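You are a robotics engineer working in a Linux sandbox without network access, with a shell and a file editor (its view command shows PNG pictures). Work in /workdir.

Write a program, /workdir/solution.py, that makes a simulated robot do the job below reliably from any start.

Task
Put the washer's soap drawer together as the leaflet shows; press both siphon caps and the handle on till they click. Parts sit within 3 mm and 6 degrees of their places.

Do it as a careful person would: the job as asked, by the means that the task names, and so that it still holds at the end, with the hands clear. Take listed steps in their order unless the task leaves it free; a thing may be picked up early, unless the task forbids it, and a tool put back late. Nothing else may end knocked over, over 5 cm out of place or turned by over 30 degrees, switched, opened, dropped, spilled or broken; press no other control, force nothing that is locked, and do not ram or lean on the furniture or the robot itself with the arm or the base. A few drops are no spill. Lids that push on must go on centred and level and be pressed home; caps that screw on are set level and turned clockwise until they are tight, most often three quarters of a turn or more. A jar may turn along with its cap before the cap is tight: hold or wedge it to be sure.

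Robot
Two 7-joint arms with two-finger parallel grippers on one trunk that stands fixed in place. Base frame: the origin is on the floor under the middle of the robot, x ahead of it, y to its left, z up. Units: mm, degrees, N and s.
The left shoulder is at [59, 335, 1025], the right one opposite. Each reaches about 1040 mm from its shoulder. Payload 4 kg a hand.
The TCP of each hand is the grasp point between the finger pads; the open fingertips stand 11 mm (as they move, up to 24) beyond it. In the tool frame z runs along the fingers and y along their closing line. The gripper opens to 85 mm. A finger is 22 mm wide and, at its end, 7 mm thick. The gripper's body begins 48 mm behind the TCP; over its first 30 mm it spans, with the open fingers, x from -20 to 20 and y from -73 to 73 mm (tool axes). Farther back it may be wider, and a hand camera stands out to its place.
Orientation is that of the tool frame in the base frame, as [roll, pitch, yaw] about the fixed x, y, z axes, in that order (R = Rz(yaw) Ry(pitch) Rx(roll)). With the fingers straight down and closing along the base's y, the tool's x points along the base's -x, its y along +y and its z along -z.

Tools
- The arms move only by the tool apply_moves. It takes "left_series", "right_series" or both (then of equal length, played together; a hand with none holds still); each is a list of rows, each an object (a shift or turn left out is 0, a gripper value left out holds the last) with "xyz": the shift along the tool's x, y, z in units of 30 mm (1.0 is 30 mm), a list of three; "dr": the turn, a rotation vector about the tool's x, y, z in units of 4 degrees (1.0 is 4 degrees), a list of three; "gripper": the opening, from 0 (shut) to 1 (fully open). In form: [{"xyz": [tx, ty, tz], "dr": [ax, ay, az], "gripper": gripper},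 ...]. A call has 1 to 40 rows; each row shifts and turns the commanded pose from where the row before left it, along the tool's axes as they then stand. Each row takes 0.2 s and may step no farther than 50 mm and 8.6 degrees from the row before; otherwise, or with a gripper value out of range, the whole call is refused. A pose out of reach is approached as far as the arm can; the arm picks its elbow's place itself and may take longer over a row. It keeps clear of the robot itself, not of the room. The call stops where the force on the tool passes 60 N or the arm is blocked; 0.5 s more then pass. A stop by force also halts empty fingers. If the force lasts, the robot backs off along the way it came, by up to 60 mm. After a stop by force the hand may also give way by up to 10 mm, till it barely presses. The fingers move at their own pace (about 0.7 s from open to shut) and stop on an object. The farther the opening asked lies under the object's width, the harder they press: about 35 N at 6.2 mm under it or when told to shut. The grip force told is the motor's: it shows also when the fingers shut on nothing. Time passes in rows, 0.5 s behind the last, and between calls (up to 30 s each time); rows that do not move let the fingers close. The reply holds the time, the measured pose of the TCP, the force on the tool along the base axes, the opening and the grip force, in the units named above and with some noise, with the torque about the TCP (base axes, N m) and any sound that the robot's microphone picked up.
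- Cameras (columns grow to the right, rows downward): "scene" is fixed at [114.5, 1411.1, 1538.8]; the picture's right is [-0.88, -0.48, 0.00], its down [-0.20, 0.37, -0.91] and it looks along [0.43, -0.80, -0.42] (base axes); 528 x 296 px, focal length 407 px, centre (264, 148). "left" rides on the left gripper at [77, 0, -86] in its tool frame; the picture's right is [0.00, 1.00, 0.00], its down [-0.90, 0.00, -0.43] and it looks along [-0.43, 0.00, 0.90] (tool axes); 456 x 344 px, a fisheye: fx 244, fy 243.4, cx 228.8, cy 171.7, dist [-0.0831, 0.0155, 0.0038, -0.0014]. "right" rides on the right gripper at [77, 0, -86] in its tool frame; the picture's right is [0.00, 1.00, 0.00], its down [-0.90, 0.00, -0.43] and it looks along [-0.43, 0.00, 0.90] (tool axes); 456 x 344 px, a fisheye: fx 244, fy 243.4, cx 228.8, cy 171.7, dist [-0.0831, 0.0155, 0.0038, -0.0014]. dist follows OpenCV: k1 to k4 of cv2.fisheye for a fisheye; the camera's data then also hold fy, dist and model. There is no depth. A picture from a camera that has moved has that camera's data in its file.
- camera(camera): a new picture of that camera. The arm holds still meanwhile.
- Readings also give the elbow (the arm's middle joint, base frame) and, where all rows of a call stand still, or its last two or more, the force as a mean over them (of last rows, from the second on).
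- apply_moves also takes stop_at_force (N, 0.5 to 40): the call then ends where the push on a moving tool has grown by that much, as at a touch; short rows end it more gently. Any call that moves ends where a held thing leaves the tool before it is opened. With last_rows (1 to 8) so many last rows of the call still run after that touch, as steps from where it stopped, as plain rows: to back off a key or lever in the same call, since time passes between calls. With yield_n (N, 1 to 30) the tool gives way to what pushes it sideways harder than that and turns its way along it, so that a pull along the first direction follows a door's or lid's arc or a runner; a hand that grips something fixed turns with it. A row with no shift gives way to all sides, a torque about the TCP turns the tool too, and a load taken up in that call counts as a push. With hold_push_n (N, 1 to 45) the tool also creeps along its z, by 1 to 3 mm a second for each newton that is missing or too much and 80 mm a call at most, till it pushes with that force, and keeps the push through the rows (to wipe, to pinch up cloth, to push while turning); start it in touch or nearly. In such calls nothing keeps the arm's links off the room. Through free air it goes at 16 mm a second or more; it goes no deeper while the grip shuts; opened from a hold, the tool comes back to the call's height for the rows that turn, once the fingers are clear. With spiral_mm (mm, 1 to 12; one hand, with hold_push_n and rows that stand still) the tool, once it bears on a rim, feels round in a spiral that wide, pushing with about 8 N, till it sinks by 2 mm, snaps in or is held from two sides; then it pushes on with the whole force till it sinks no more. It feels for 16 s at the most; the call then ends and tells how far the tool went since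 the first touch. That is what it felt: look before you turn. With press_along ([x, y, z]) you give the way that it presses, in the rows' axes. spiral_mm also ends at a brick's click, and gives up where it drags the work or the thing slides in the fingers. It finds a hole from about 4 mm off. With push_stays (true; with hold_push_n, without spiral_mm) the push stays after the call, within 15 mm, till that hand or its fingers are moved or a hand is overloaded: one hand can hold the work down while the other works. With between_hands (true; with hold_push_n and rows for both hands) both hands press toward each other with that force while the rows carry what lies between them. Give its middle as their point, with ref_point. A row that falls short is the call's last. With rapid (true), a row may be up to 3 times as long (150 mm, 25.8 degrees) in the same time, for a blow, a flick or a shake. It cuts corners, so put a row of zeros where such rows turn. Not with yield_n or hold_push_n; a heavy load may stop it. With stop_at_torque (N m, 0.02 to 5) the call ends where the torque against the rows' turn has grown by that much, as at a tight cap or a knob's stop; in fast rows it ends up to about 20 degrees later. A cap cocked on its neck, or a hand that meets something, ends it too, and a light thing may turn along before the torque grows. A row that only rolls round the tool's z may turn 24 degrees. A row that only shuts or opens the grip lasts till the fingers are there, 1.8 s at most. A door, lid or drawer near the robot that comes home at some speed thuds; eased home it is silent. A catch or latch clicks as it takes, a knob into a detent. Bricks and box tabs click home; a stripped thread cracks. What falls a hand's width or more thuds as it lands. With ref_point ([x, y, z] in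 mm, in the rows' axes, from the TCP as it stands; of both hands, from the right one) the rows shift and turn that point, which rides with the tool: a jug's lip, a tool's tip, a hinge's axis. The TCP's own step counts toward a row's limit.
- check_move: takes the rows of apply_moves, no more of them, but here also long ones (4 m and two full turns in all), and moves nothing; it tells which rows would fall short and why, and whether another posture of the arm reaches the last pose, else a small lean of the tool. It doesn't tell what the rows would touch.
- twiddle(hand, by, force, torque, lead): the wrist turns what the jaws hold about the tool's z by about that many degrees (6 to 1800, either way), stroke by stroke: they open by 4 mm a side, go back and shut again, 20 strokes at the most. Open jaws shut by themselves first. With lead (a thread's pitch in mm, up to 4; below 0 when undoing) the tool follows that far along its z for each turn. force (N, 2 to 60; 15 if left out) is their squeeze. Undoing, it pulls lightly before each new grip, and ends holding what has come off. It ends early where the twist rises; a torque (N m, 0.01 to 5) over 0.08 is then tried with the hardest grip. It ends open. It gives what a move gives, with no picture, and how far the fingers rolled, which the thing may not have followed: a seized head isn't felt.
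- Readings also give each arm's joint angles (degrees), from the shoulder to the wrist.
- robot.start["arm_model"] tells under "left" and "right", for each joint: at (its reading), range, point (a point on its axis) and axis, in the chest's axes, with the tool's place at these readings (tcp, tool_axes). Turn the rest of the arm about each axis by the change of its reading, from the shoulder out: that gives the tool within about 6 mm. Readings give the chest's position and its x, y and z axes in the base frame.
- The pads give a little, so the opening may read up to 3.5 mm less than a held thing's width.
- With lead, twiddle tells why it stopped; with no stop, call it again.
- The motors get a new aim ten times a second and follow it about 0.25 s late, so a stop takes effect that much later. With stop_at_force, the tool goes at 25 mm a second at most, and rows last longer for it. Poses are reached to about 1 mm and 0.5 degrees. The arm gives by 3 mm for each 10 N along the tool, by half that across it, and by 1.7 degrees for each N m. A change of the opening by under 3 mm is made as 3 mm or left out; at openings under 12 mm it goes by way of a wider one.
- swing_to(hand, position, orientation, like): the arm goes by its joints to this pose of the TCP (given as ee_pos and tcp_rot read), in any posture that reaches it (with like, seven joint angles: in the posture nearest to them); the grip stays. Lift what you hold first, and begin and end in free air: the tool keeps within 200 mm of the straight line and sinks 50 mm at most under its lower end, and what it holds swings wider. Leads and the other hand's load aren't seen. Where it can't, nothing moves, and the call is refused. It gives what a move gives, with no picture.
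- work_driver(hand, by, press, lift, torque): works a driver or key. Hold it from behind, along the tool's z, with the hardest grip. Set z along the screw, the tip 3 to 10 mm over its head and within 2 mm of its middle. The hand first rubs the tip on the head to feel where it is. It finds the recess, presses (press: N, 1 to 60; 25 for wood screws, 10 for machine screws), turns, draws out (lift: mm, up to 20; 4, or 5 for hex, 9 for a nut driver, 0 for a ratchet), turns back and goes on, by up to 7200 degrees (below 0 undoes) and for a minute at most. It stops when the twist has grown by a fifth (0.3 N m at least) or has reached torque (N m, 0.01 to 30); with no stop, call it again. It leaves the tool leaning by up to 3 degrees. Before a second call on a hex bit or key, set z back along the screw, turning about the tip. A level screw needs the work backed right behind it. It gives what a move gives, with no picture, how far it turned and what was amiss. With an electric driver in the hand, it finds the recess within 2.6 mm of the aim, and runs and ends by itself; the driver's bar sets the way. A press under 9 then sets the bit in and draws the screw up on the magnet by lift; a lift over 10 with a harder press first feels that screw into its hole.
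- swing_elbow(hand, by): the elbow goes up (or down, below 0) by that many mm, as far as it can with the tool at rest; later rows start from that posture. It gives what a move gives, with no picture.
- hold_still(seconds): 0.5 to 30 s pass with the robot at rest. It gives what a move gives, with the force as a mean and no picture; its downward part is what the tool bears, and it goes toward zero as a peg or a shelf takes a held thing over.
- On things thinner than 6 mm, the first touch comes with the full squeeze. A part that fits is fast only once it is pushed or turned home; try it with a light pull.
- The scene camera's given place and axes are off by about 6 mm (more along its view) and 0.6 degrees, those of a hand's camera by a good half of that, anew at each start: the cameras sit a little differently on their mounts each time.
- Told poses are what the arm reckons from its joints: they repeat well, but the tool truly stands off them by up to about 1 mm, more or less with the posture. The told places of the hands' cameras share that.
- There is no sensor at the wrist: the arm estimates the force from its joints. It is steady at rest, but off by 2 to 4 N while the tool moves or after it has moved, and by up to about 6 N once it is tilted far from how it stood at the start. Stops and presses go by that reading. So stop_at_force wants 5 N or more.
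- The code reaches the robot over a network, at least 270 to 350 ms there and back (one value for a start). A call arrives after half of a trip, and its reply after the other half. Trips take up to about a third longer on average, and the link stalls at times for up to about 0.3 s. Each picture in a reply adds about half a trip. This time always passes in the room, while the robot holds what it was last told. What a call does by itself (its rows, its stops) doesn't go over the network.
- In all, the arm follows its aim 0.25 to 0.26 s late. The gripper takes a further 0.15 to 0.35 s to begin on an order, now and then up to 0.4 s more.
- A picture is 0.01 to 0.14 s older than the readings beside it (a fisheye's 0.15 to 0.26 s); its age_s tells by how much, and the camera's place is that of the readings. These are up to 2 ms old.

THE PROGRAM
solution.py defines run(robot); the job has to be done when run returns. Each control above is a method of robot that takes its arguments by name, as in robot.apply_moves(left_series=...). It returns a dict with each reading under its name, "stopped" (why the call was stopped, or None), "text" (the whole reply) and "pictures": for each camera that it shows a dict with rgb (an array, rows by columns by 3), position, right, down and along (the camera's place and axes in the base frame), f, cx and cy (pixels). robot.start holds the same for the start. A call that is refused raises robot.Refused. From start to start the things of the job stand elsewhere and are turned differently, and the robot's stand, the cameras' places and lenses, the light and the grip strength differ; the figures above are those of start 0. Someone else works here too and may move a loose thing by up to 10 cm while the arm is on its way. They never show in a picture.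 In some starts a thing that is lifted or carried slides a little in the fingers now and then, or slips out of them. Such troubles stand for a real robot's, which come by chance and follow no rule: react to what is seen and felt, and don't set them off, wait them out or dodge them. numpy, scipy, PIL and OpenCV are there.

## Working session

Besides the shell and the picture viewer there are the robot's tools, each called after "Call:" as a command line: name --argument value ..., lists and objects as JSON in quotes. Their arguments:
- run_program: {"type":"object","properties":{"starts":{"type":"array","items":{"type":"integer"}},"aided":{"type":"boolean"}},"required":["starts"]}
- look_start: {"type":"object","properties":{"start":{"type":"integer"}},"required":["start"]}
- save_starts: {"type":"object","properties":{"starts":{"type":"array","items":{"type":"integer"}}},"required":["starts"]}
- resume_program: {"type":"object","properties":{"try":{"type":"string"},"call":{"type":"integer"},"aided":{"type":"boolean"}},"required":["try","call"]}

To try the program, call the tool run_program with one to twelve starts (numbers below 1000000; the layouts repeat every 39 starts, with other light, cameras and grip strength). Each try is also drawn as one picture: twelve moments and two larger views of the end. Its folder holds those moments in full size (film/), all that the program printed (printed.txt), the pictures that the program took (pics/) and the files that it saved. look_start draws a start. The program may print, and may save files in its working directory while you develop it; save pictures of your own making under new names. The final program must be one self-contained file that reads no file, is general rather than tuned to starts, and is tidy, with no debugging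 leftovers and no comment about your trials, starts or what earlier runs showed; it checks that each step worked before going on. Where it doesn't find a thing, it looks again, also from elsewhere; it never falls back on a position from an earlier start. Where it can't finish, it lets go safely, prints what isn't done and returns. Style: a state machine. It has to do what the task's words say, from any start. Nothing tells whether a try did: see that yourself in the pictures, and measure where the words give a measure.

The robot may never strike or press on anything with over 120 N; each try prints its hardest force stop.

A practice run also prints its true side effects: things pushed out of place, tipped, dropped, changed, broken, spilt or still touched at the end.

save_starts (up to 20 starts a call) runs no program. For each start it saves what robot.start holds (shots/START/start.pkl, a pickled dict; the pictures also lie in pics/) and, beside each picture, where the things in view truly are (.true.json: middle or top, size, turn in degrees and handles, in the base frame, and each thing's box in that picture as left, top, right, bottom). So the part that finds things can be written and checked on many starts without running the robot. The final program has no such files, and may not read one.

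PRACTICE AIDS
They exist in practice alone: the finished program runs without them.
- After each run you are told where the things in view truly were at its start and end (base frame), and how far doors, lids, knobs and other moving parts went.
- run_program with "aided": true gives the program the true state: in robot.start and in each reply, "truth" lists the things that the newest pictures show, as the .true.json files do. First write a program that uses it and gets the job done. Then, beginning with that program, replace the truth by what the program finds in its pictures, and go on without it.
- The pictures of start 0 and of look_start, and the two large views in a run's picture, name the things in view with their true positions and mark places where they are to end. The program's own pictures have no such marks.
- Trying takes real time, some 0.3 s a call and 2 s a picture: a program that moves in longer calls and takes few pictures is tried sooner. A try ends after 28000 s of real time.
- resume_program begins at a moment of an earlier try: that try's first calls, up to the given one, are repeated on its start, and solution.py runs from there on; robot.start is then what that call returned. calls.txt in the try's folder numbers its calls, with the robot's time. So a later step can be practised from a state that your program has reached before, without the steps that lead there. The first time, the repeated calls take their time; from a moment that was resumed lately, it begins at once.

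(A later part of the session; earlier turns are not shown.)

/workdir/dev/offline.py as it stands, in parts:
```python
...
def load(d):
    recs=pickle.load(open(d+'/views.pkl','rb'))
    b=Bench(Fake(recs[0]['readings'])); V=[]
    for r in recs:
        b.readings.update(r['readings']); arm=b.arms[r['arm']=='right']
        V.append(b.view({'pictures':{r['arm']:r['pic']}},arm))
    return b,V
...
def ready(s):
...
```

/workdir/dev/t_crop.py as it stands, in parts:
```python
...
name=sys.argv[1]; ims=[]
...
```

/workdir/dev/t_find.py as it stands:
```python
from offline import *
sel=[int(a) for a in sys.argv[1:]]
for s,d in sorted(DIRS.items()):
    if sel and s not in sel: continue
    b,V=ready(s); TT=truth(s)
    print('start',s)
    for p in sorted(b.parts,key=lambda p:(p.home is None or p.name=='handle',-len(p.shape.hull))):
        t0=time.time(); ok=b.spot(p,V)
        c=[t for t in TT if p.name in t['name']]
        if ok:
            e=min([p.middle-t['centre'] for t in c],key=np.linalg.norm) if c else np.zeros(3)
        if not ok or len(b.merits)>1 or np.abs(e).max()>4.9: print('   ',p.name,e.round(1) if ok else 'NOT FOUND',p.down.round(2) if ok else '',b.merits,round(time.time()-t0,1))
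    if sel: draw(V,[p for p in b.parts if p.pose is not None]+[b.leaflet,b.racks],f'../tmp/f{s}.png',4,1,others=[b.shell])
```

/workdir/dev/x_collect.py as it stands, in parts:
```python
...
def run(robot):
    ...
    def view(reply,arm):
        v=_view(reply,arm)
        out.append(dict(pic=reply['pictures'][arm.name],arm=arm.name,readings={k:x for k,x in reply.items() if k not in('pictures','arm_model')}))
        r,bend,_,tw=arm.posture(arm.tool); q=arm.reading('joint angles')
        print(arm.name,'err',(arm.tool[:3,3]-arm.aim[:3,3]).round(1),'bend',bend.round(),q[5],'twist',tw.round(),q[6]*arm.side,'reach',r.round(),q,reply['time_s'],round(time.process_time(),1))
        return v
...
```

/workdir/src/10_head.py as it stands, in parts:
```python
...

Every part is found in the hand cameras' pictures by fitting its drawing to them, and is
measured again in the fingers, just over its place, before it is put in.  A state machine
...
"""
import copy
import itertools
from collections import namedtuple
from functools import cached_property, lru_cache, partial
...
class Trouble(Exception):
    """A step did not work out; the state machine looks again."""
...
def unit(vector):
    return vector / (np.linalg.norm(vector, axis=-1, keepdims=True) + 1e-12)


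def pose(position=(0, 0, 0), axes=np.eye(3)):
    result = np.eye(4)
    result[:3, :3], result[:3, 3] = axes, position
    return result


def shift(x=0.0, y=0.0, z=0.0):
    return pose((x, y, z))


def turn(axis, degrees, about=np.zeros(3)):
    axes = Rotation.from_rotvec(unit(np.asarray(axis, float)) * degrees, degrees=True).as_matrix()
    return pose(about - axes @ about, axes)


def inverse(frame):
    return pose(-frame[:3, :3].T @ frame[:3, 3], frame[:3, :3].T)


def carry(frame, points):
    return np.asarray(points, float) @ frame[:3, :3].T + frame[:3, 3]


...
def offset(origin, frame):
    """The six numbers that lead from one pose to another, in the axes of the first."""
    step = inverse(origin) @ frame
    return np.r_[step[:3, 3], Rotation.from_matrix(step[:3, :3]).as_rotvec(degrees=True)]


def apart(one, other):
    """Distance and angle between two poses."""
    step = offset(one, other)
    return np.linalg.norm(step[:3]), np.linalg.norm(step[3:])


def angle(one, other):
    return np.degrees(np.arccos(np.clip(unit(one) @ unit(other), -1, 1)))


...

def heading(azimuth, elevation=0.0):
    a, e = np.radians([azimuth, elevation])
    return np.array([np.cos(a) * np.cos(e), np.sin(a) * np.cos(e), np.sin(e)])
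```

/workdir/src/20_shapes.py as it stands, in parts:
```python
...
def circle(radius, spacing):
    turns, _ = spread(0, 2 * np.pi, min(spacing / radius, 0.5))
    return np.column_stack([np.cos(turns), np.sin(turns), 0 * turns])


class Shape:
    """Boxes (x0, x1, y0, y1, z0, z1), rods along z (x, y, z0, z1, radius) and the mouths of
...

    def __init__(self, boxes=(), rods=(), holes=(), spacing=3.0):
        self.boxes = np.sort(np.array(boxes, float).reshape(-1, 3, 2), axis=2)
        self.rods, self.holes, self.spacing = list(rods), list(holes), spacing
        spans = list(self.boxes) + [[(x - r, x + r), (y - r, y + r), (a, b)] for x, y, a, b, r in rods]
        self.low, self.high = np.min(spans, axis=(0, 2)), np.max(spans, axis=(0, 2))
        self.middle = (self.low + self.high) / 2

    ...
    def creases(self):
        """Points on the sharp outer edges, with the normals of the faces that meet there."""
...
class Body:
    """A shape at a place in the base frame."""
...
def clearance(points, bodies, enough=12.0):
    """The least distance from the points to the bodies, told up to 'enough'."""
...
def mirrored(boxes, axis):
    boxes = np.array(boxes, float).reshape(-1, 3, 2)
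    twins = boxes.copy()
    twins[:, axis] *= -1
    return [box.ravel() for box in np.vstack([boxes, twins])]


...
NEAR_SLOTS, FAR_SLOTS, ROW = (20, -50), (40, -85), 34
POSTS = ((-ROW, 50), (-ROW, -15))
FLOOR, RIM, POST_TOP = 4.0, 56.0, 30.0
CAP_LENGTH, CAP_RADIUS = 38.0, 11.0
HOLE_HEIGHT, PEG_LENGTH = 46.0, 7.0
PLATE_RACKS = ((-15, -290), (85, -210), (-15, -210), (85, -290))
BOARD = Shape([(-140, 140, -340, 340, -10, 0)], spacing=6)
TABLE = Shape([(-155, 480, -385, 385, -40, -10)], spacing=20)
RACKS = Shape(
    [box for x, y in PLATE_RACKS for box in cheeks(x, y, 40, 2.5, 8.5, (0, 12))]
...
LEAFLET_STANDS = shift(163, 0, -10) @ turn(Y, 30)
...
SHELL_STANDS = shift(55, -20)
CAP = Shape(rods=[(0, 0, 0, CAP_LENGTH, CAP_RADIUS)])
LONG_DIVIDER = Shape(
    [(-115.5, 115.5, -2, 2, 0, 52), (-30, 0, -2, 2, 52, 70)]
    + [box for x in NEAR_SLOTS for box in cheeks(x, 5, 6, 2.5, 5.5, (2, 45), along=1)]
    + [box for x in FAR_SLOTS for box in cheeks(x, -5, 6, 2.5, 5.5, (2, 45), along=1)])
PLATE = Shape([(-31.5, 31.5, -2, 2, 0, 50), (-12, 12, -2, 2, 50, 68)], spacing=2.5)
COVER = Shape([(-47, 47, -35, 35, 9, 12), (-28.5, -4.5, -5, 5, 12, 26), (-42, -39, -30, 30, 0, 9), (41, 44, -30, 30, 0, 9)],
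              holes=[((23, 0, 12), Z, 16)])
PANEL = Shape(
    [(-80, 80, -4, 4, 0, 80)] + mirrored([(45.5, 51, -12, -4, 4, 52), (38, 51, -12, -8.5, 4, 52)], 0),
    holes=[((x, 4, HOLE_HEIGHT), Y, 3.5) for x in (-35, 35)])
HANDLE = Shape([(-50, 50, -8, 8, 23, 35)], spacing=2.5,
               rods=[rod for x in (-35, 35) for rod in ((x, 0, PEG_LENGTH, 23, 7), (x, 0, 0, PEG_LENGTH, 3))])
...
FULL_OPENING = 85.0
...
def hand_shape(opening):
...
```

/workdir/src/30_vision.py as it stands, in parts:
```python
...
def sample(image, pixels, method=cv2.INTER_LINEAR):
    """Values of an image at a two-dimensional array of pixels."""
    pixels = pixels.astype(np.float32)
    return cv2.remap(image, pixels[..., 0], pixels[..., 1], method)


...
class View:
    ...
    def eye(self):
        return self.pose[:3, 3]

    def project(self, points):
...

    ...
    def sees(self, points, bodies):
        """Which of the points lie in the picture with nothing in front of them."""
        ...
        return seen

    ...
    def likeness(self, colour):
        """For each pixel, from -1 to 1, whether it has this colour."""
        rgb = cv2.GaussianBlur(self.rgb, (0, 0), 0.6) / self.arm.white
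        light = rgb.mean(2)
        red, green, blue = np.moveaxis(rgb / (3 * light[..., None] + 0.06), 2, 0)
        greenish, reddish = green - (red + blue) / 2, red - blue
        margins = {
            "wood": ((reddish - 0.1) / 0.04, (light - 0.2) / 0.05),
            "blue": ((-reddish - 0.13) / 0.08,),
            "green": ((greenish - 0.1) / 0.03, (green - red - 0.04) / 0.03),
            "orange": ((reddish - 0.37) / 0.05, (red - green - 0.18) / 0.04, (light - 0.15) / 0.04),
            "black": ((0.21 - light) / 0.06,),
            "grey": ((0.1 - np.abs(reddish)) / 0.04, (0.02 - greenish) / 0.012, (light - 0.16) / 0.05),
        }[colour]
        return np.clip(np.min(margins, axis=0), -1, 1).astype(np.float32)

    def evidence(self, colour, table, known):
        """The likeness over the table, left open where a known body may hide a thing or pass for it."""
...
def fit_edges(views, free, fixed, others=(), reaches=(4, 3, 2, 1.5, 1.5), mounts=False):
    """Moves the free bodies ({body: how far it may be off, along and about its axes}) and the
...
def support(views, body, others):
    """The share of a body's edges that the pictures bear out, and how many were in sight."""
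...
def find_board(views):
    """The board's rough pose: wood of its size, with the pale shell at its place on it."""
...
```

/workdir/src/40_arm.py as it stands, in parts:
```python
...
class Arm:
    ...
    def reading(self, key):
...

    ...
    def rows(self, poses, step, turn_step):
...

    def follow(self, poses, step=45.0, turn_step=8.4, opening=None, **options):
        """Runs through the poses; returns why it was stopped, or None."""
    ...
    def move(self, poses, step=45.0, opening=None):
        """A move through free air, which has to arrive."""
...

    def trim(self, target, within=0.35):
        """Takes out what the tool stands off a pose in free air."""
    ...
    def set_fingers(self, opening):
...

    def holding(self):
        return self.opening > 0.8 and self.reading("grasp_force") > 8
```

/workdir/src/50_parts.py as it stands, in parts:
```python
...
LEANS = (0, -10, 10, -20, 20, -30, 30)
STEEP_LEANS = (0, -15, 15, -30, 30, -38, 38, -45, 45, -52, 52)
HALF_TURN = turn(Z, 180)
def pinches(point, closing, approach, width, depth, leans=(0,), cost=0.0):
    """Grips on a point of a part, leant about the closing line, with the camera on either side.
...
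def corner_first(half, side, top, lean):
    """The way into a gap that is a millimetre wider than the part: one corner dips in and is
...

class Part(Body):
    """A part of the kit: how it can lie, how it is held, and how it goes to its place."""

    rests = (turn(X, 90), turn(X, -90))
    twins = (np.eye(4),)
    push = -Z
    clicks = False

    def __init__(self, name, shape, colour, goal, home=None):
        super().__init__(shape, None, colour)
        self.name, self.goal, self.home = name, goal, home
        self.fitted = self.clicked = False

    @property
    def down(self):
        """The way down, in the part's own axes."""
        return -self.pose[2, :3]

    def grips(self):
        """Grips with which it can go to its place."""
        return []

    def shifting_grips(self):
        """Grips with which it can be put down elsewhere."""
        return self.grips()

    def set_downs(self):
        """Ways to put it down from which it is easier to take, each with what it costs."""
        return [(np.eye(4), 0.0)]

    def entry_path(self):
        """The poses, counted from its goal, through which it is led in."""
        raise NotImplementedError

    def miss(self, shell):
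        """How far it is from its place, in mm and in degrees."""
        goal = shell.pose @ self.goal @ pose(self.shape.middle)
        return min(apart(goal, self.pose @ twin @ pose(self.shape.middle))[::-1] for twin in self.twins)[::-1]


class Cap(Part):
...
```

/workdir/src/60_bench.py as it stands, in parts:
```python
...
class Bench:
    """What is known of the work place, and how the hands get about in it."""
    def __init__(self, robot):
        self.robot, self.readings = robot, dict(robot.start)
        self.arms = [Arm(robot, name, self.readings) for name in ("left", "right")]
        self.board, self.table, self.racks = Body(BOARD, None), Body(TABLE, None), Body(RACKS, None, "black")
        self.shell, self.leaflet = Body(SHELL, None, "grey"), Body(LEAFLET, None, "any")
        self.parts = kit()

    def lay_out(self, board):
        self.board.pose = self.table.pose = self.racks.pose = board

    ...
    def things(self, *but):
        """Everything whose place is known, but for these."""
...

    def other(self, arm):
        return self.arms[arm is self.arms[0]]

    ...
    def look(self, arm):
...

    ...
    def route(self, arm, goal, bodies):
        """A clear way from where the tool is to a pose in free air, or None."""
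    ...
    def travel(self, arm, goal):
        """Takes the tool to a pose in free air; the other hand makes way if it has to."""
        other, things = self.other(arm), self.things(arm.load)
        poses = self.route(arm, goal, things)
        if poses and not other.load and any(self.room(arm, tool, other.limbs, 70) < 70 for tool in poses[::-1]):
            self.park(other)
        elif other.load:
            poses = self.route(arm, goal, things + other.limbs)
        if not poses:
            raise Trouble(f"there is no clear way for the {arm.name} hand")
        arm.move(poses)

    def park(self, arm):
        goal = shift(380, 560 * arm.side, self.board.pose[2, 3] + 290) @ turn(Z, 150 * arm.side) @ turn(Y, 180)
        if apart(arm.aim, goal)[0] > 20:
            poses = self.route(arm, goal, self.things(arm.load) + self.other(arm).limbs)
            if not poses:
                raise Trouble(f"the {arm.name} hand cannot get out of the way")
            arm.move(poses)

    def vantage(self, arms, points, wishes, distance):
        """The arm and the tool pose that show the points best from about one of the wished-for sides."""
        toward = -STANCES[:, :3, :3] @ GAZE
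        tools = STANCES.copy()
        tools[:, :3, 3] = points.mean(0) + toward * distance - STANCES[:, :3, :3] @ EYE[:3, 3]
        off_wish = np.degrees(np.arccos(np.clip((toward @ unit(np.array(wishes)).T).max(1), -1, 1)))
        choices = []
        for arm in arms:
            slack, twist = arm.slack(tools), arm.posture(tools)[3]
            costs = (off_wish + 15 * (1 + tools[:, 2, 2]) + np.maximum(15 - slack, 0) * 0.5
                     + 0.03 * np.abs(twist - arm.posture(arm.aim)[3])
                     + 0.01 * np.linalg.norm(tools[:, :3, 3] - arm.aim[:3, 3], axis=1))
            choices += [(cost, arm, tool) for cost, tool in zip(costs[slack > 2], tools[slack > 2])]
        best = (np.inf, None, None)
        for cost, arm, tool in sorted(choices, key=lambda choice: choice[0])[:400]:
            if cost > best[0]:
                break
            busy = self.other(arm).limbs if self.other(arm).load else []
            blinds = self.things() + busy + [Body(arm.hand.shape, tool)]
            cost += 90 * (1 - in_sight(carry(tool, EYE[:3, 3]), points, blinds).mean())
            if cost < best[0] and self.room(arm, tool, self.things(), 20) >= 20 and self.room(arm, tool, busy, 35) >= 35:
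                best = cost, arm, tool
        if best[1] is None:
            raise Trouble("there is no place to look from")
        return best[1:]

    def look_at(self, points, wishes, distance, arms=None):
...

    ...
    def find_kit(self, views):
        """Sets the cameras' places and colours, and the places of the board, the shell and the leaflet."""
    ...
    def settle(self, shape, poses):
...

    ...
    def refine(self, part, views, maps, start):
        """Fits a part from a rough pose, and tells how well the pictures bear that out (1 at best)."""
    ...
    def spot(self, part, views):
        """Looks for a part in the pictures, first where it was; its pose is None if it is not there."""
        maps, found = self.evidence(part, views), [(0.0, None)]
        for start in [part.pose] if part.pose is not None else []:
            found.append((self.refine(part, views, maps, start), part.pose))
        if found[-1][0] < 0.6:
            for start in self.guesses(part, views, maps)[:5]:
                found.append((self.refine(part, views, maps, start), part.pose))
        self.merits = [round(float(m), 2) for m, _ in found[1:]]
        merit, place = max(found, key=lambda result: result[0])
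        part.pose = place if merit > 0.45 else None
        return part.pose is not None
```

```bash
cd /workdir; cat > dev/ed.py <<'E'
def sub(f,a,b):
    f='/workdir/src/'+f; s=open(f).read(); assert s.count(a)==1,(f,a,s.count(a)); open(f,'w').write(s.replace(a,b))
def between(f,a,b,new):
    """replace from the start of a up to the start of b (b=None: to the end)"""
    f='/workdir/src/'+f; s=open(f).read(); assert s.count(a)==1,(f,a,s.count(a)); i=s.index(a); j=len(s) if b is None else s.index(b,i+1)
    open(f,'w').write(s[:i]+new+s[j:])
E
cd dev; python3 - <<'E'
from ed import *
sub('10_head.py','import copy\n','import copy\nimport heapq\n')
sub('10_head.py','def heading(','''def above(tool, height):
    """A tool pose raised in the plane of its fingers, so that they slide off what they stand round."""
    return pose(unit(Z - tool[2, 1] * tool[:3, 1]) * height) @ tool


def heading(''')
sub('20_shapes.py','(-30, 0, -2, 2, 52, 70)','(-33, 3, -2, 2, 52, 70)')
between('20_shapes.py','PLATE = Shape(','PANEL = Shape(','''TAB = (-12.5, 12.5, -2, 2, 48, 68)
PLATE = Shape([(-31.3, 31.3, -2, 2, 0, 48), TAB], spacing=2.5)
SIEVE = Shape([(-31.3, 31.3, -2, 2, 0, 7), TAB, (-31.3, 31.3, -2, 2, 41, 48)] + mirrored([(23.5, 31.3, -2, 2, 7, 41)], 0),
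              spacing=2.5)
COVER = Shape([(-47, 47, -35, 35, 6, 9), (-29, -4, -5, 5, 9, 25), (-42, -39, -30, 30, 0, 6), (41, 44, -30, 30, 0, 6)],
              holes=[((23, 0, 9), Z, 16)])
''')
sub('20_shapes.py','RACKS = Shape(','SURROUNDS = Shape(mirrored([(-155, 900, 530, 900, -40, 170)], 1), spacing=100)\nRACKS = Shape(')
sub('30_vision.py','"black": ((0.21 - light) / 0.06,),','"black": ((0.25 - light) / 0.07, (0.14 - np.abs(reddish)) / 0.05),')

between('50_parts.py','class Part(Body):',None,'''class Part(Body):
    """A part of the kit: how it can lie, how it is held, and how it goes to its place.
    Its goal is given in the frame of its base; it goes there against its own z."""

    rests = (turn(X, 90), turn(X, -90))
    twins = (np.eye(4),)
    clicks = False

    def __init__(self, name, shape, colour, base, goal, rack=None):
        super().__init__(shape, None, colour)
        self.name, self.base, self.goal, self.rack = name, base, goal, rack
        self.fitted = self.clicked = False

    @property
    def down(self):
        """The way down, in the part's own axes."""
        return -self.pose[2, :3]

    @property
    def place(self):
        return self.base.pose @ self.goal

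    def marks(self, up_to=np.inf):
        """Some points on it, up to a height over its foot, that a picture of it should show."""
        points = self.shape.creases[0]
        points = points[points[:, 2] <= up_to]
        return carry(self.pose, points[::1 + len(points) // 30])

    def sides(self):
        """For each picture that is taken before it is gripped, the sides to take it from."""
        return [[heading(azimuth, 80) for azimuth in range(0, 360, 90)], [heading(azimuth, 45) for azimuth in range(0, 360, 30)]]

    def sides_for_aiming(self):
        return [self.place[:3, 1] * side + 0.7 * Z for side in (-1, 1)]

    def grips(self):
        """Grips with which it can go to its place."""
        raise NotImplementedError

    def shifting_grips(self):
        """Grips with which it can be put down elsewhere."""
        return self.grips()

    def set_downs(self):
        """Ways to put it down from which it is easier to take, each with what it costs."""
        return [(np.eye(4), 0.0)]

    def entry_path(self):
        """The poses, counted from its goal, through which it is led in."""
        raise NotImplementedError

    def miss(self):
        """How far it is from its place, in mm and in degrees."""
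        centre = pose(self.shape.middle)
        return min((apart(self.place @ centre, self.pose @ twin @ centre) for twin in self.twins), key=sum)


class Cap(Part):
    """A siphon cap; its z runs from the open end to the closed one, and it lies on its +y side."""

    rests = (turn(X, -90), np.eye(4))
    twins = tuple(turn(Z, yaw) for yaw in range(0, 360, 30))
    clicks = True

    def sides(self):
        if abs(self.down[2]) > 0.8:
            return super().sides()
        return super().sides()[:1] + [[self.pose[:3, 2] * side + 0.8 * Z for side in (-1, 1)]]

    def sides_for_aiming(self):
        return [heading(azimuth, 42) for azimuth in (-90, -65, -40, 40, 65, 90)]

    def grips(self):
        if self.down[2] > -0.95:
            return []
        return [grip for yaw in range(0, 180, 30)
                for grip in pinches((0, 0, 26), heading(yaw), -Z, 2 * CAP_RADIUS, 6, LEANS[:5])]

    def shifting_grips(self):
        if abs(self.down[2]) > 0.8:
            down = Z * np.sign(self.down[2])
            return [grip for yaw in range(0, 180, 30) for grip in
                    pinches(self.shape.middle - 4 * down, heading(yaw), down, 2 * CAP_RADIUS, 10, STEEP_LEANS)]
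        grips = list(pinches(self.shape.middle, Z, Y, CAP_LENGTH, 8, LEANS, 12))
        for roll, height in itertools.product((0, -12, 12, -24, 24), (21, 27, 14, 32, 8)):
            down = carry(turn(Z, roll), Y)
            grips += pinches((0, 0, height), np.cross(Z, down), down, 2 * CAP_RADIUS, 8.5 - abs(roll) / 4,
                             STEEP_LEANS, 0.4 * abs(roll) + 0.4 * abs(height - 21))
        return grips

    def set_downs(self):
        return [(np.eye(4), 0.0), (turn(X, -90), 60.0)]

    def entry_path(self):
        return [shift(z=POST_TOP - FLOOR + 7), shift(z=POST_TOP - FLOOR - 8)]

    def miss(self):
        return np.linalg.norm(carry(self.place, self.shape.middle) - self.middle), angle(self.place[:3, 2], self.pose[:3, 2])

    def bore(self, view, others):
        """How plainly the picture shows the open end at z = 0 (above 0) or at the other end (below 0)."""
        for height, sign in ((0, 1), (CAP_LENGTH, -1)):
            middle, rim = (carry(self.pose, circle(1, 0.4) * radius + height * Z) for radius in (2.0, 8.7))
            facing = unit(view.eye - middle.mean(0)) @ self.pose[:3, 2] * -sign
            if facing > 0.4 and view.sees(np.vstack([middle, rim]), others).mean() > 0.85:
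                inner, outer = (np.median(sample(view.rgb, view.project(ring)[None]).mean(2)) for ring in (middle, rim))
                return sign * np.clip((0.78 - inner / outer) / 0.15, -1, 1)
        return 0.0

    def orient(self, views, others):
        """Sets its frame by the open end; tells whether the pictures showed which end that is."""
        vote = sum(self.bore(view, others) for view in views)
        if vote < 0:
            self.pose = self.pose @ turn(X, 180, about=self.shape.middle)
        if abs(self.down[2]) < 0.8:
            self.pose = self.pose @ turn(Z, np.degrees(np.arctan2(-self.down[0], self.down[1])))
        return abs(vote) > 0.6


class Divider(Part):
    """A plate that is held by its tab and slides down between ribs."""

    twins = (np.eye(4), HALF_TURN)

    def sides(self):
        return [[self.pose[:3, 1] * side + 1.4 * Z for side in (-1, 1)]]

    def grips(self):
        return list(pinches(self.shape.boxes[1].mean(1), Y, -Z, 4, 6.5, LEANS)) if self.down[2] < -0.9 else []

    def entry_path(self):
        return corner_first(self.shape.high[0], np.sign(self.goal[0, 3]), RIM - FLOOR, 8.0)


class LongDivider(Divider):
    twins = (np.eye(4),)

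    def entry_path(self):
        return corner_first(self.shape.high[0], -1, RIM - FLOOR, 2.4)


class Cover(Part):
    rests = (np.eye(4),)

    def sides_for_aiming(self):
        return [heading(azimuth, 28) for azimuth in range(0, 360, 30)]

    def grips(self):
        knob = self.shape.boxes[1].mean(1)
        return list(pinches(knob, Y, -Z, 10, 5, LEANS[:5])) + list(pinches(knob, X, -Z, 25, 5, LEANS[:5], 8))

    def entry_path(self):
        return [shift(z=14), shift(z=4)]


class Panel(Part):
    def sides(self):
        return [[self.pose[:3, 1] * side + 1.4 * Z for side in (-1, 1)]]

    def sides_for_aiming(self):
        return [-self.place[:3, 1] + 0.7 * Z]

    def grips(self):
        return list(pinches((0, 0, 71), Y, -Z, 8, 9, LEANS[:5])) if self.down[2] < -0.9 else []

    def entry_path(self):
        """One end is laid against the rail's face, and that end's hook goes over the rail first."""
        leant = turn(Y, 4.0, about=45.5 * X)
        return [shift(2, 2.5, 62) @ leant, shift(2, 2.5, 51.2) @ leant, shift(2, -0.7, 51.2) @ leant,
                shift(2, -0.7, 46.5) @ leant, shift(-1.3, -0.7, 46.5) @ leant, shift(-1, -0.7, 46.5), shift(z=42)]


class Handle(Part):
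    """Its z runs from the tips of the pegs to the back of the bar."""

    rests = (turn(X, 90), np.eye(4), turn(X, 180))
    twins = (np.eye(4), HALF_TURN)
    clicks = True

    def sides_for_aiming(self):
        return [heading(azimuth, 35) for azimuth in (40, 60, 120, 140)]

    def grips(self):
        if abs(self.down[1]) < 0.85:
            return []
        return list(pinches((0, 0, 29), Z, Y * np.sign(self.down[1]), 12, 1.0))

    def shifting_grips(self):
        spots = (0, -14, 14)
        if abs(self.down[2]) > 0.75:
            down = Z * np.sign(self.down[2])
            return [grip for x in spots for grip in pinches((x, 0, 29), Y, down, 16, 4, LEANS, 0.2 * abs(x))]
        down = Y * np.sign(self.down[1])
        return ([grip for x in spots for grip in pinches((x, 0, 29), Z, down, 12, 5, LEANS, 0.2 * abs(x))]
                + [grip for x in (-35, 35) for grip in pinches((x, 0, 10.5), X, down, 14, 5, LEANS[:3], 10)])

    def set_downs(self):
        """Flat on its side; one that stands on its pegs is leant over until it will lie down."""
        if abs(self.down[2]) > 0.75:
            base = np.eye(4) if self.down[2] < 0 else turn(X, 180)
            return [(turn(X, lean) @ base, 0.0) for lean in ((-35, 35) if self.down[2] < 0 else (-50, 50))]
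        return [(turn(X, -90) @ twin, 0.0) for twin in self.twins]

    def entry_path(self):
        return [shift(z=PEG_LENGTH + 5), shift(z=PEG_LENGTH - 2.5)]


def kit(shell):
    """The parts in the order of the leaflet, with their goals and the racks in which they come."""
    racks = [shift(x, y) for x, y in PLATE_RACKS]
    panel = Panel("front panel", PANEL, "grey", shell, shift(0, 132.5, 0), shift(50, 304))
    return [Cap("siphon cap", CAP, "blue", shell, shift(x, y, FLOOR)) for x, y in POSTS] + [
        LongDivider("long divider", LONG_DIVIDER, "grey", shell, shift(z=FLOOR) @ turn(Z, 90), shift(-100, -20) @ turn(Z, 90)),
        Divider("short divider", PLATE, "green", shell, shift(-ROW, NEAR_SLOTS[0], FLOOR), racks[1]),
        Divider("short divider", PLATE, "green", shell, shift(-ROW, NEAR_SLOTS[1], FLOOR), racks[0]),
        Divider("sieve", SIEVE, "black", shell, shift(ROW, FAR_SLOTS[1], FLOOR), racks[2]),
        Divider("gel flap", PLATE, "orange", shell, shift(ROW, FAR_SLOTS[0], FLOOR), racks[3]),
        Cover("softener cover", COVER, "blue", shell, shift(-35, 73, RIM - 6) @ turn(Z, -90)),
        panel,
        Handle("handle", HANDLE, "grey", panel, shift(0, 4 - PEG_LENGTH, HOLE_HEIGHT) @ turn(X, -90), shift(60, 210, 3))]


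''')
sub('60_bench.py','self.parts = kit()','self.surrounds, self.parts = Body(SURROUNDS, None), kit(self.shell)')
sub('60_bench.py','self.board.pose = self.table.pose = self.racks.pose = board','self.board.pose = self.table.pose = self.racks.pose = self.surrounds.pose = board')
sub('60_bench.py','''    def other(self, arm):''','''    def obstacles(self, *but):
        return self.things(*but) + [self.surrounds]

    def other(self, arm):''')
sub('60_bench.py','self.other(arm), self.things(arm.load)','self.other(arm), self.obstacles(arm.load)')
sub('60_bench.py','self.route(arm, goal, self.things(arm.load) + self','self.route(arm, goal, self.obstacles(arm.load) + self')
sub('60_bench.py','self.room(arm, tool, self.things(), 20)','self.room(arm, tool, self.obstacles(), 20)')
sub('60_bench.py','''        self.merits = [round(float(m), 2) for m, _ in found[1:]]
''','')
open('/workdir/src/60_bench.py','a').write('''
    def gauge(self, part, views):
        """Measures a part and the shell in the same pictures; tells how well they bear the part out."""
        start, shell, others = part.pose, self.shell.pose, self.things(part, self.shell)
        free = {part: np.array([3, 3, 3, 5, 5, 5]), self.shell: np.array([1, 1, 0.5, 0.05, 0.05, 0.3])}
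        if part.base is not self.shell:
            free[part.base] = np.array([0.7, 0.7, 0.3, 0.5, 0.2, 0.5])
        fit_edges(views, free, [], others, reaches=(5, 4, 3, 2, 1.5, 1.5))
        for other in self.parts:
            if other.fitted and other not in free:
                other.pose = self.shell.pose @ inverse(shell) @ other.pose
        share, count = support(views, part, self.things(part))
        return share * min(count / 40, 1)


''')
open('/workdir/src/70_plans.py','w').write('''# ------------------------------------------------------------------ choosing a grip

Plan = namedtuple("Plan", "arm grip place final")
FINGER_GAP, APPROACH = 5.0, 40.0


def finger_room(bench, part, place, grip, gap):
    """The room that the hand has round a part that stands at a place; 0 if it touches the ground."""
    hull, tool = hand_shape(round(grip.width + 2 * gap)).hull, place @ grip.hold
    points = carry(tool, hull)
    if clearance(points, [bench.board, bench.table], 1.0) < 0.8:
        return 0.0
    points = np.vstack([points, carry(above(tool, APPROACH / 2), hull)])
    return clearance(points, bench.obstacles(part, bench.board, bench.table), 8.0)


def pairings(bench, part, grips, places, extras, final):
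    """Plans that take a part from where it lies to one of the places, the cheapest first."""
    if not grips:
        return
    holds, queue = np.array([grip.hold for grip in grips]), []
    ends = [(part.pose @ holds)[None], np.array(places)[:, None] @ holds]
    for index, arm in enumerate(bench.arms):
        costs = np.add.outer(extras, [grip.cost for grip in grips])
        for tools in ends:
            slack = np.minimum(arm.slack(tools), arm.slack(shift(z=60) @ tools))
            tilt = np.degrees(np.arccos(np.clip(-tools[..., 2, 2], -1, 1)))
            costs = costs + np.where((slack > 0) & (tilt < 62), 0.6 * np.maximum(22 - slack, 0) + (tilt / 15) ** 2, np.inf)
        costs += 0.02 * max(0, -arm.side * part.middle[1])
        queue += [(costs[p, g], False, index, p, g) for p, g in zip(*np.nonzero(np.isfinite(costs)))]
    heapq.heapify(queue)
    room_here = lru_cache(None)(lambda g: finger_room(bench, part, part.pose, grips[g], FINGER_GAP))
    room_there = lru_cache(None)(lambda p, g: finger_room(bench, part, places[p], grips[g], 0 if final else FINGER_GAP))
    while queue and room_there.cache_info().misses < 1500:
        cost, checked, index, p, g = heapq.heappop(queue)
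        if checked:
            yield Plan(bench.arms[index], grips[g], places[p], final)
        elif room_here(g) > 1.2 and room_there(p, g) > 1.2:
            heapq.heappush(queue, (cost + 4 * (16 - room_here(g) - room_there(p, g)), True, index, p, g))


def direct_plan(bench, part):
    places = [part.place @ twin for twin in part.twins]
    return next(pairings(bench, part, part.grips(), places, np.zeros(len(places)), True), None)


def free_spots(bench, part, count=6):
    """The middles of the emptiest patches of the board."""
    points = bench.patch(0, 0, 8, BOARD.high[0] - 40, BOARD.high[1] - 40, 25)
    bodies = bench.things(part, bench.board, bench.table) + [Body(PANEL, bench.shell.pose @ shift(0, 155))]
    room = np.min([body.shape.distance(carry(inverse(body.pose), points)) for body in bodies], axis=0)
    spots = []
    while len(spots) < count and room.max() > 22:
        spots.append(points[room.argmax()])
        room[np.linalg.norm(points - spots[-1], axis=1) < 45] = 0
    return spots


def shifting_plans(bench, part):
    """Plans that put a part down on a free patch of the board."""
    choices = [(pose(spot) @ turn(Z, yaw) @ rest @ pose(-part.shape.middle), cost + rank)
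               for rank, spot in enumerate(free_spots(bench, part)) for yaw in range(0, 360, 30)
               for rest, cost in part.set_downs()]
    others = bench.things(part, bench.board, bench.table)
    places = bench.settle(part.shape, [place for place, _ in choices]) if choices else []
    choices = [(place, cost) for place, (_, cost) in zip(places, choices)
               if clearance(carry(place, part.shape.hull), others) > 10]
    return pairings(bench, part, part.shifting_grips(), *zip(*choices), False) if choices else iter(())


def plan_for(bench, part, stops=2):
    """The first move of the shortest way to the part's place, with up to so many stops on the board."""
    plan, start, tried = direct_plan(bench, part), part.pose, set()
    if plan or not stops:
        return plan
    for plan in shifting_plans(bench, part):
        if plan.place.tobytes() not in tried:
            tried.add(plan.place.tobytes())
            part.pose = plan.place
            onward = part.topples() or plan_for(bench, part, stops - 1)
            part.pose = start
            if onward:
                return plan
            if len(tried) > 4 * stops ** 3:
                break
    return None


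''')
sub('50_parts.py','''    def entry_path(self):
        """The poses, counted''','''    def topples(self):
        """Whether it will lie down by itself when it is let go as it stands."""
        return False

    def entry_path(self):
        """The poses, counted''')
sub('50_parts.py','''    def entry_path(self):
        return [shift(z=PEG_LENGTH + 5)''','''    def topples(self):
        return 0.5 < abs(self.down[2]) < 0.9

    def entry_path(self):
        return [shift(z=PEG_LENGTH + 5)''')
open('/workdir/src/80_job.py','w').write('''# ------------------------------------------------------------------ the job

CLOSE_LOOK, MOST_SETBACKS = 175.0, 14


class Job:
    """The state machine: each state is a method that returns the next one."""

    def __init__(self, robot):
        self.bench = Bench(robot)
        self.part = self.plan = self.arm = None
        self.views, self.setbacks = [], 0

    def run(self):
        state = self.survey
        while state:
            try:
                state = state()
            except (Trouble, self.bench.robot.Refused) as trouble:
                print(f"{state.__name__}: {trouble}")
                self.setbacks += 1
                state = self.recover if self.setbacks < MOST_SETBACKS else self.finish

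    def tour(self):
        """Pictures of the whole table."""
        bench, views = self.bench, []
        for arm in bench.arms[::-1]:
            side, swing = arm.side, 35 * self.setbacks
            for patch, wish, distance in (
                    ((10, side * 270, 0, 120, 80), heading(swing - 90 * side, 85), 310),
                    ((10, side * 330, 0, 120, 50), heading(swing + 90 * side, 62), 290),
                    ((0, side * 20, 58, 110, 110), Z, 240),
                    ((55, -20, 58, 70, 120), heading(swing + 90 * side, 52), 230),
                    ((55, -20, 58, 70, 120), heading(swing + 180, 55), 210)):
                views.append(bench.look_at(bench.patch(*patch), [wish], distance, [arm]))
        return views

    def survey(self):
        bench = self.bench
        views = [bench.view(bench.robot.start, arm) for arm in bench.arms]
        board = find_board(views)
        if board is None:
            raise Trouble("the board is not in sight")
        bench.lay_out(board)
        bench.shell.pose, bench.leaflet.pose = board @ SHELL_STANDS, board @ shift(y=-40) @ LEAFLET_STANDS
        self.views = self.tour()
        bench.find_kit(views + self.views)
        for part in bench.parts:
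            part.pose = None if part.rack is None else bench.board.pose @ part.rack
        return self.take_stock

    def search(self):
        self.views = self.tour()
        return self.take_stock

    def take_stock(self):
        for part in sorted(self.bench.parts, key=lambda part: (isinstance(part, Handle) or part.pose is None, -len(part.shape.hull))):
            if not part.fitted:
                self.bench.spot(part, self.views)
        return self.choose_part

    def choose_part(self):
        self.part = next((part for part in self.bench.parts if not part.fitted), None)
        return self.find if self.part else self.finish

    def find(self):
        bench, part = self.bench, self.part
        if part.pose is None:
            self.setbacks += 1
            return self.search if self.setbacks < MOST_SETBACKS else self.finish
        before = part.middle
        self.views = [bench.look_at(part.marks(), wishes, CLOSE_LOOK) for wishes in part.sides()]
        if not bench.spot(part, self.views) or np.linalg.norm(part.middle - before) > 15:
            return self.find
        if isinstance(part, Cap) and not part.orient(self.views, bench.things(part)):
            raise Trouble("it is not plain which end of the cap is open")
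        return self.choose_grip

    def choose_grip(self):
        self.plan = plan_for(self.bench, self.part)
        if self.plan is None:
            raise Trouble(f"there is no way to take the {self.part.name}")
        self.arm = self.plan.arm
        return self.reach

    def reach(self):
        """Brings the open fingers over the part and makes sure that it is still there."""
        bench, part, arm, grip = self.bench, self.part, self.arm, self.plan.grip
        arm.set_fingers(grip.width + 2 * FINGER_GAP)
        bench.travel(arm, above(part.pose @ grip.hold, APPROACH))
        before, view = part.pose, bench.look(arm)
        merit = bench.refine(part, [view], bench.evidence(part, [view]), before)
        if merit < 0.35:
            part.pose = before
            raise Trouble(f"the {part.name} is not where it was")
        views = self.views + [view]
        bench.refine(part, views, bench.evidence(part, views), before)
        return self.take

    def take(self):
        bench, part, arm, grip = self.bench, self.part, self.arm, self.plan.grip
        grasp = part.pose @ grip.hold
        arm.trim(above(grasp, APPROACH - 15))
        if arm.follow([grasp], step=5, stop_at_force=10):
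            raise Trouble(f"the fingers met something on the way to the {part.name}")
        arm.set_fingers(0)
        if not arm.holding() or not -4.5 < arm.opening - grip.width < 2.5:
            raise Trouble(f"the fingers did not get hold of the {part.name}")
        twin = inverse(part.place) @ self.plan.place if self.plan.final else np.eye(4)
        arm.load, arm.hold = part, twin @ grip.hold
        others = bench.obstacles(part)
        height = next((height for height in (25, 45, 70) if bench.room(arm, above(grasp, height), others) > 4), 90)
        if arm.follow([above(grasp, height)], step=5, stop_at_force=20):
            raise Trouble(f"the {part.name} does not come free")
        return self.aim if self.plan.final else self.set_down

    def set_down(self):
        bench, part, arm = self.bench, self.part, self.arm
        down = self.plan.place @ arm.hold
        bench.travel(arm, shift(z=25) @ down)
        arm.trim(shift(z=12) @ down)
        arm.follow([shift(z=-0.3) @ down], step=2, stop_at_force=7)
        self.let_go(FINGER_GAP)
        return self.find

    def let_go(self, gap):
        arm = self.arm
        arm.load = None
        arm.set_fingers(max(self.plan.grip.width + 2 * gap, 13))
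        arm.move([above(arm.aim, APPROACH)], step=12)
        arm.move([shift(z=45) @ arm.aim])
        arm.set_fingers(FULL_OPENING)

    def aim(self):
        """Holds the part just before its place and measures how it sits in the fingers."""
        bench, part, arm = self.bench, self.part, self.arm
        bench.travel(arm, part.place @ shift(z=6) @ part.entry_path()[0] @ arm.hold)
        marks = np.vstack([part.marks(25), carry(part.place @ part.entry_path()[-1] @ inverse(part.pose), part.marks(8))])
        views = [bench.look_at(marks, part.sides_for_aiming(), CLOSE_LOOK, [bench.other(arm)]), bench.look(arm)]
        if bench.gauge(part, views) < 0.5:
            raise Trouble(f"the {part.name} is not plain to see in the fingers")
        arm.hold = inverse(part.pose) @ arm.tool
        return self.fit

    def height(self):
        """How far the held part still has to go."""
        return offset(self.part.place, self.part.pose)[2]

    def fit(self):
        part, arm = self.part, self.arm
        path = [part.place @ step @ arm.hold for step in part.entry_path()]
        arm.trim(path[0])
        arm.heard = ""
        if not arm.follow(path[1:], step=1.5, turn_step=1.5, stop_at_force=14):
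            arm.follow([part.place @ shift(z=-0.5) @ arm.hold], step=3, stop_at_force=14)
        if self.height() > (part.entry_path()[-1][2, 3] if part.clicks else 2.5):
            arm.move([path[0]], step=4)
            raise Trouble(f"the {part.name} does not go in")
        return self.press if part.clicks else self.release

    def press(self):
        part, arm = self.part, self.arm
        way, start = -part.place[:3, 2], arm.aim
        for _ in range(14):
            if "click" in arm.heard or -arm.reading("force") @ way > 50 or arm.follow([pose(way * 2) @ arm.aim]):
                break
        part.clicked = "click" in arm.heard
        arm.follow([pose(-way * 0.5) @ part.place @ arm.hold])
        return self.release

    def release(self):
        room = finger_room(self.bench, self.part, self.part.place, self.plan.grip._replace(hold=self.arm.hold), 0)
        self.let_go(np.clip(room - 1, 1.7, FINGER_GAP))
        return self.check

    def check(self):
        bench, part = self.bench, self.part
        part.pose = part.place
        merit = bench.gauge(part, [bench.look(arm) for arm in bench.arms])
        distance, degrees = part.miss()
        if merit < 0.45 or distance > 2.2 or degrees > 4.5 or part.clicks != part.clicked:
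            raise Trouble(f"the {part.name} is not in its place")
        part.fitted = True
        return self.choose_part

    def recover(self):
        for arm in self.bench.arms:
            if arm.load and arm.holding():
                return self.aim if self.plan.final else self.set_down
            arm.load = None
        return self.finish

    def finish(self):
        for arm in self.bench.arms:
            self.bench.park(arm)
        missing = [part.name for part in self.bench.parts if not part.fitted]
        print("Not done: " + ", ".join(missing) if missing else "The drawer is put together.")


def run(robot):
    Job(robot).run()
''')
E
sed -i 's/p.home/p.rack/g' offline.py t_find.py t_crop.py
cat > trace.py <<'E'


# ---- debug tracing (development only)
import pickle, time, os, sys
np.set_printoptions(suppress=True, linewidth=200, precision=2)
_LOG = open('log.txt', 'w'); _REC = []; _JOB = [None]
def log(*a): print(*a, file=_LOG, flush=True)
def _r(x, n=1): return np.round(np.asarray(x, float), n).tolist()
def _wrap(cls, name, after=None, before=None):
    f = getattr(cls, name)
    def g(self, *a, **k):
        c = before(self, *a, **k) if before else None
        r = f(self, *a, **k)
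        if after: after(self, r, c, *a, **k)
        return r
    g.__name__ = name; setattr(cls, name, g)
def _snapshot(b):
    return dict(shell=b.shell.pose, leaflet=b.leaflet.pose, board=b.board.pose, parts=[(p.pose, p.fitted) for p in b.parts], mounts=[a.mount for a in b.arms], white=[a.white for a in b.arms],
                loads=[(b.parts.index(a.load), a.hold) if a.load else None for a in b.arms])
def _state(name):
    def before(job, *a, **k):
        _JOB[0] = job
        log(f"== {name} [{job.part.name if job.part else ''}] t={job.bench.readings['time_s']:.0f} cpu={time.process_time():.0f} views={len(_REC)}")
    return before
for _n, _f in list(vars(Job).items()):
    if callable(_f) and _n not in ('__init__', 'run', 'height', 'tour') and not _n.startswith('_'): _wrap(Job, _n, before=_state(_n))
def _view(b, v, c, reply, arm):
    v.index = len(_REC)
    _REC.append(dict(pic=reply['pictures'][arm.name], arm=arm.name, readings={k: x for k, x in reply.items() if k not in ('pictures', 'arm_model')}, snap=_snapshot(b)))
_wrap(Bench, 'view', _view)
def _truth(b, p):
    T = [t for t in b.readings.get('truth') or [] if p.name in t['name']]
    return _r(min([p.middle - t['centre'] for t in T], key=np.linalg.norm)) if T and p.pose is not None else ''
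def _rel(b, p): return _r(carry(inverse(b.board.pose), p.middle)) if p.pose is not None else None
_MER = []
_wrap(Bench, 'refine', lambda b, r, c, *a: _MER.append(round(float(r), 2)))
def _spot(b, r, c, p, views):
    log('  spot', p.name, r, _rel(b, p), _r(p.down, 2) if r else '', _MER[-8:], _truth(b, p), [v.index for v in views][:4]); _MER.clear()
_wrap(Bench, 'spot', _spot, lambda *a: _MER.clear())
def _gauge(b, r, c, p, views):
    log('  gauge', p.name, round(float(r), 2), 'moved', _r(offset(c[0], p.pose)), 'to place', _r(offset(p.place, p.pose)), 'shell', _r(offset(c[1], b.shell.pose)), _truth(b, p), [v.index for v in views])
_wrap(Bench, 'gauge', _gauge, lambda b, p, v: (p.pose, b.shell.pose))
_wrap(Cap, 'bore', lambda p, r, c, v, o: log('  bore', v.index, round(float(r), 2)))
def _plan(job, r, c):
    pl = job.plan; t = job.part.pose @ pl.grip.hold; u = pl.place @ pl.grip.hold
    log('  plan', pl.arm.name, 'final' if pl.final else 'shift', 'w', pl.grip.width, 'tilts', _r([angle(t[:3, 2], -Z), angle(u[:3, 2], -Z)], 0), 'slack', _r(pl.arm.slack([t, u]), 0),
        'room', _r([finger_room(job.bench, job.part, job.part.pose, pl.grip, FINGER_GAP), finger_room(job.bench, job.part, pl.place, pl.grip, 0)]), 'to', _r(carry(inverse(job.bench.board.pose), pl.place[:3, 3]), 0))
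_wrap(Job, 'choose_grip', _plan)
_wrap(Job, 'reach', lambda job, r, c: (log('  reach', _MER, _r(offset(c, job.part.pose)), _truth(job.bench, job.part)), _MER.clear()), lambda job: (_MER.clear(), job.part.pose)[1])
_NC = [0]
def _call(arm, r, c, rows, **o):
    t = arm.readings['text']; _NC[0] += 1
    extra = ' | '.join(l for l in t.split('\n') if l and not any(l.startswith(k) for k in ('time_s', 'left_', 'right_', 'chest')))
    if o or r or extra or (len(rows) <= 3 and (arm.load or rows[0].get('gripper') == 0)):
        h = _r(offset(arm.load.place, arm.load.pose)) if arm.load and apart(arm.load.place, arm.load.pose)[0] < 80 else ''
        log('   call', arm.name[0], len(rows), o or '', 'F', _r(arm.reading('force'), 0), 'open', arm.opening, float(arm.reading('grasp_force')), h, r or '', extra[:200])
_wrap(Arm, 'call', _call)
_print = print
def print(*a, **k):
    _print(*a, **k)
    if 'file' not in k: log('!!', *a)
_run = run
def run(robot):
    try: _run(robot)
    except Exception:
        import traceback; log(traceback.format_exc()); raise
    finally: pickle.dump(_REC, open('views.pkl', 'wb'))
E
python3 build.py trace.py; export OMP_NUM_THREADS=1 OPENBLAS_NUM_THREADS=1; cat > t_plan.py <<'E'
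from offline import *
for s in [int(a) for a in sys.argv[1:]]:
    b,V=ready(s)
    for p in sorted(b.parts,key=lambda p:(p.rack is None or p.name=='handle',-len(p.shape.hull))): b.spot(p,V)
    print('start',s)
    for p in b.parts:
        if p.pose is None: print('  ',p.name,'not found'); continue
        if isinstance(p,Cap): print('   bore',[round(float(p.bore(v,b.things(p))),1) for v in V]); p.orient(V,b.things(p))
        for k in range(3):
            t0=time.time(); pl=plan_for(b,p)
            if pl is None: print('  ',p.name,'NO PLAN',round(time.time()-t0,1)); break
            t=p.pose@pl.grip.hold; u=pl.place@pl.grip.hold
            print('  ',p.name,pl.arm.name,pl.final,pl.grip.width,np.round([angle(t[:3,2],-Z),angle(u[:3,2],-Z)]),pl.arm.slack([t,u]).round(),np.round([finger_room(b,p,p.pose,pl.grip,5),finger_room(b,p,pl.place,pl.grip,0)],1),carry(inverse(b.board.pose),pl.place[:3,3]).round(),round(time.time()-t0,1))
            p.pose=pl.place
            if pl.final or p.topples(): break
        p.pose=p.place
E
python3 t_plan.py 1 13 > ../tmp/o1 2>&1 & python3 t_plan.py 22; wait; cat ../tmp/o1
```

```text
start 22
   bore [0.0, 0.0, 0.0, 0.0, 0.0, 0.0, 0.0, 0.0, 0.0, 0.0]
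   siphon cap right False 22.0 [41. 52.] [11. 34.] [8. 8.] [-100.  275.    0.] 2.8
   siphon cap left True 22.0 [10. 10.] [21. 45.] [8.  6.8] [21. 30.  4.] 2.0
   bore [-0.1, 0.0, 0.0, 0.0, 0.0, 0.0, 0.0, 0.0, 0.0, 0.0]
   siphon cap right False 22.0 [22. 52.] [26. 26.] [8. 8.] [-100.  275.    0.] 2.2
   siphon cap left True 22.0 [10. 10.] [21. 34.] [8.  6.8] [ 21. -35.   4.] 1.7
   long divider right True 4 [2. 0.] [20. 32.] [8. 8.] [ 55. -20.   4.] 0.1
   short divider right True 4 [0. 0.] [28. 31.] [8. 8.] [21.  0.  4.] 0.0
   short divider right True 4 [10. 10.] [33. 41.] [8. 8.] [ 21. -70.   4.] 0.0
   sieve not found
   gel flap right True 4 [0. 0.] [28. 40.] [8. 8.] [89. 20.  4.] 0.0
   softener cover right True 10 [1. 0.] [27. 37.] [8. 8.] [20. 53. 50.] 0.1
   front panel left True 8 [10. 10.] [43. 41.] [8. 5.] [ 55. 112.   0.] 0.2
   handle left False 14 [ 4. 10.] [26. 21.] [8. 8.] [-109.  240.    8.] 2.1
   handle right True 12 [0. 0.] [35. 25.] [8. 2.] [ 55. 109.  46.] 0.1
start 1
   bore [0.0, 0.0, 0.0, 0.0, 0.0, 1.0, 1.0, 0.0, 1.0, 0.0]
   siphon cap left False 22.0 [19. 19.] [29. 28.] [4.6 8. ] [ -91. -184.   11.] 6.6
   siphon cap right False 22.0 [52. 38.] [23. 24.] [8. 8.] [-100. -200.    0.] 1.6
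   siphon cap right True 22.0 [0. 0.] [21. 25.] [8.  6.8] [21. 30.  4.] 1.3
   bore [0.0, 0.0, 0.0, 0.0, 0.0, 0.0, 0.0, 0.0, 0.0, 0.0]
   siphon cap right False 22.0 [52. 38.] [22. 24.] [8. 8.] [-100. -200.    0.] 1.8
   siphon cap right True 22.0 [0. 0.] [21. 37.] [8.  6.8] [ 21. -35.   4.] 1.3
   long divider right True 4 [10. 10.] [25. 31.] [8. 8.] [ 55. -20.   4.] 0.2
   short divider right True 4 [0. 0.] [29. 30.] [8. 8.] [21. -0.  4.] 0.0
   short divider right True 4 [0. 0.] [34. 43.] [8. 8.] [ 21. -70.   4.] 0.0
   sieve not found
   gel flap right True 4 [10. 10.] [29. 21.] [8. 8.] [89. 20.  4.] 0.0
   softener cover left True 10 [ 9. 10.] [33. 35.] [8. 8.] [20. 53. 50.] 0.2
   front panel left True 8 [10. 10.] [27. 38.] [8.  3.5] [ 55. 113.   0.] 0.2
   handle NO PLAN 0.7
start 13
   bore [-1.0, 0.0, -1.0, 0.0, 0.0, 0.0, 0.0, 0.0, -1.0, 0.0]
   siphon cap right False 22.0 [37. 52.] [ 9. 26.] [8. 8.] [-100. -250.    0.] 1.2
   siphon cap right True 22.0 [10. 10.] [23. 42.] [8.  6.8] [21. 30.  4.] 0.8
   bore [0.0, 1.0, 0.0, 0.0, 0.0, 0.0, 0.0, -1.0, 0.0, 0.0]
   siphon cap NO PLAN 3.1
   long divider right True 4 [0. 0.] [26. 42.] [8. 8.] [ 55. -20.   4.] 0.0
   short divider right True 4 [1. 0.] [36. 40.] [8. 8.] [21. -0.  4.] 0.0
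   short divider right True 4 [0. 0.] [23. 35.] [8. 8.] [ 21. -70.   4.] 0.0
   sieve not found
   gel flap right True 4 [0. 0.] [34. 27.] [8. 8.] [89. 20.  4.] 0.0
   softener cover left True 10 [10. 10.] [28. 28.] [8. 8.] [20. 53. 50.] 0.0
   front panel left True 8 [10. 10.] [43. 37.] [8. 5.] [ 55. 112.   0.] 0.1
   handle left False 16 [ 1. 35.] [29. 30.] [8. 8.] [-110.  225.    2.] 0.6
```

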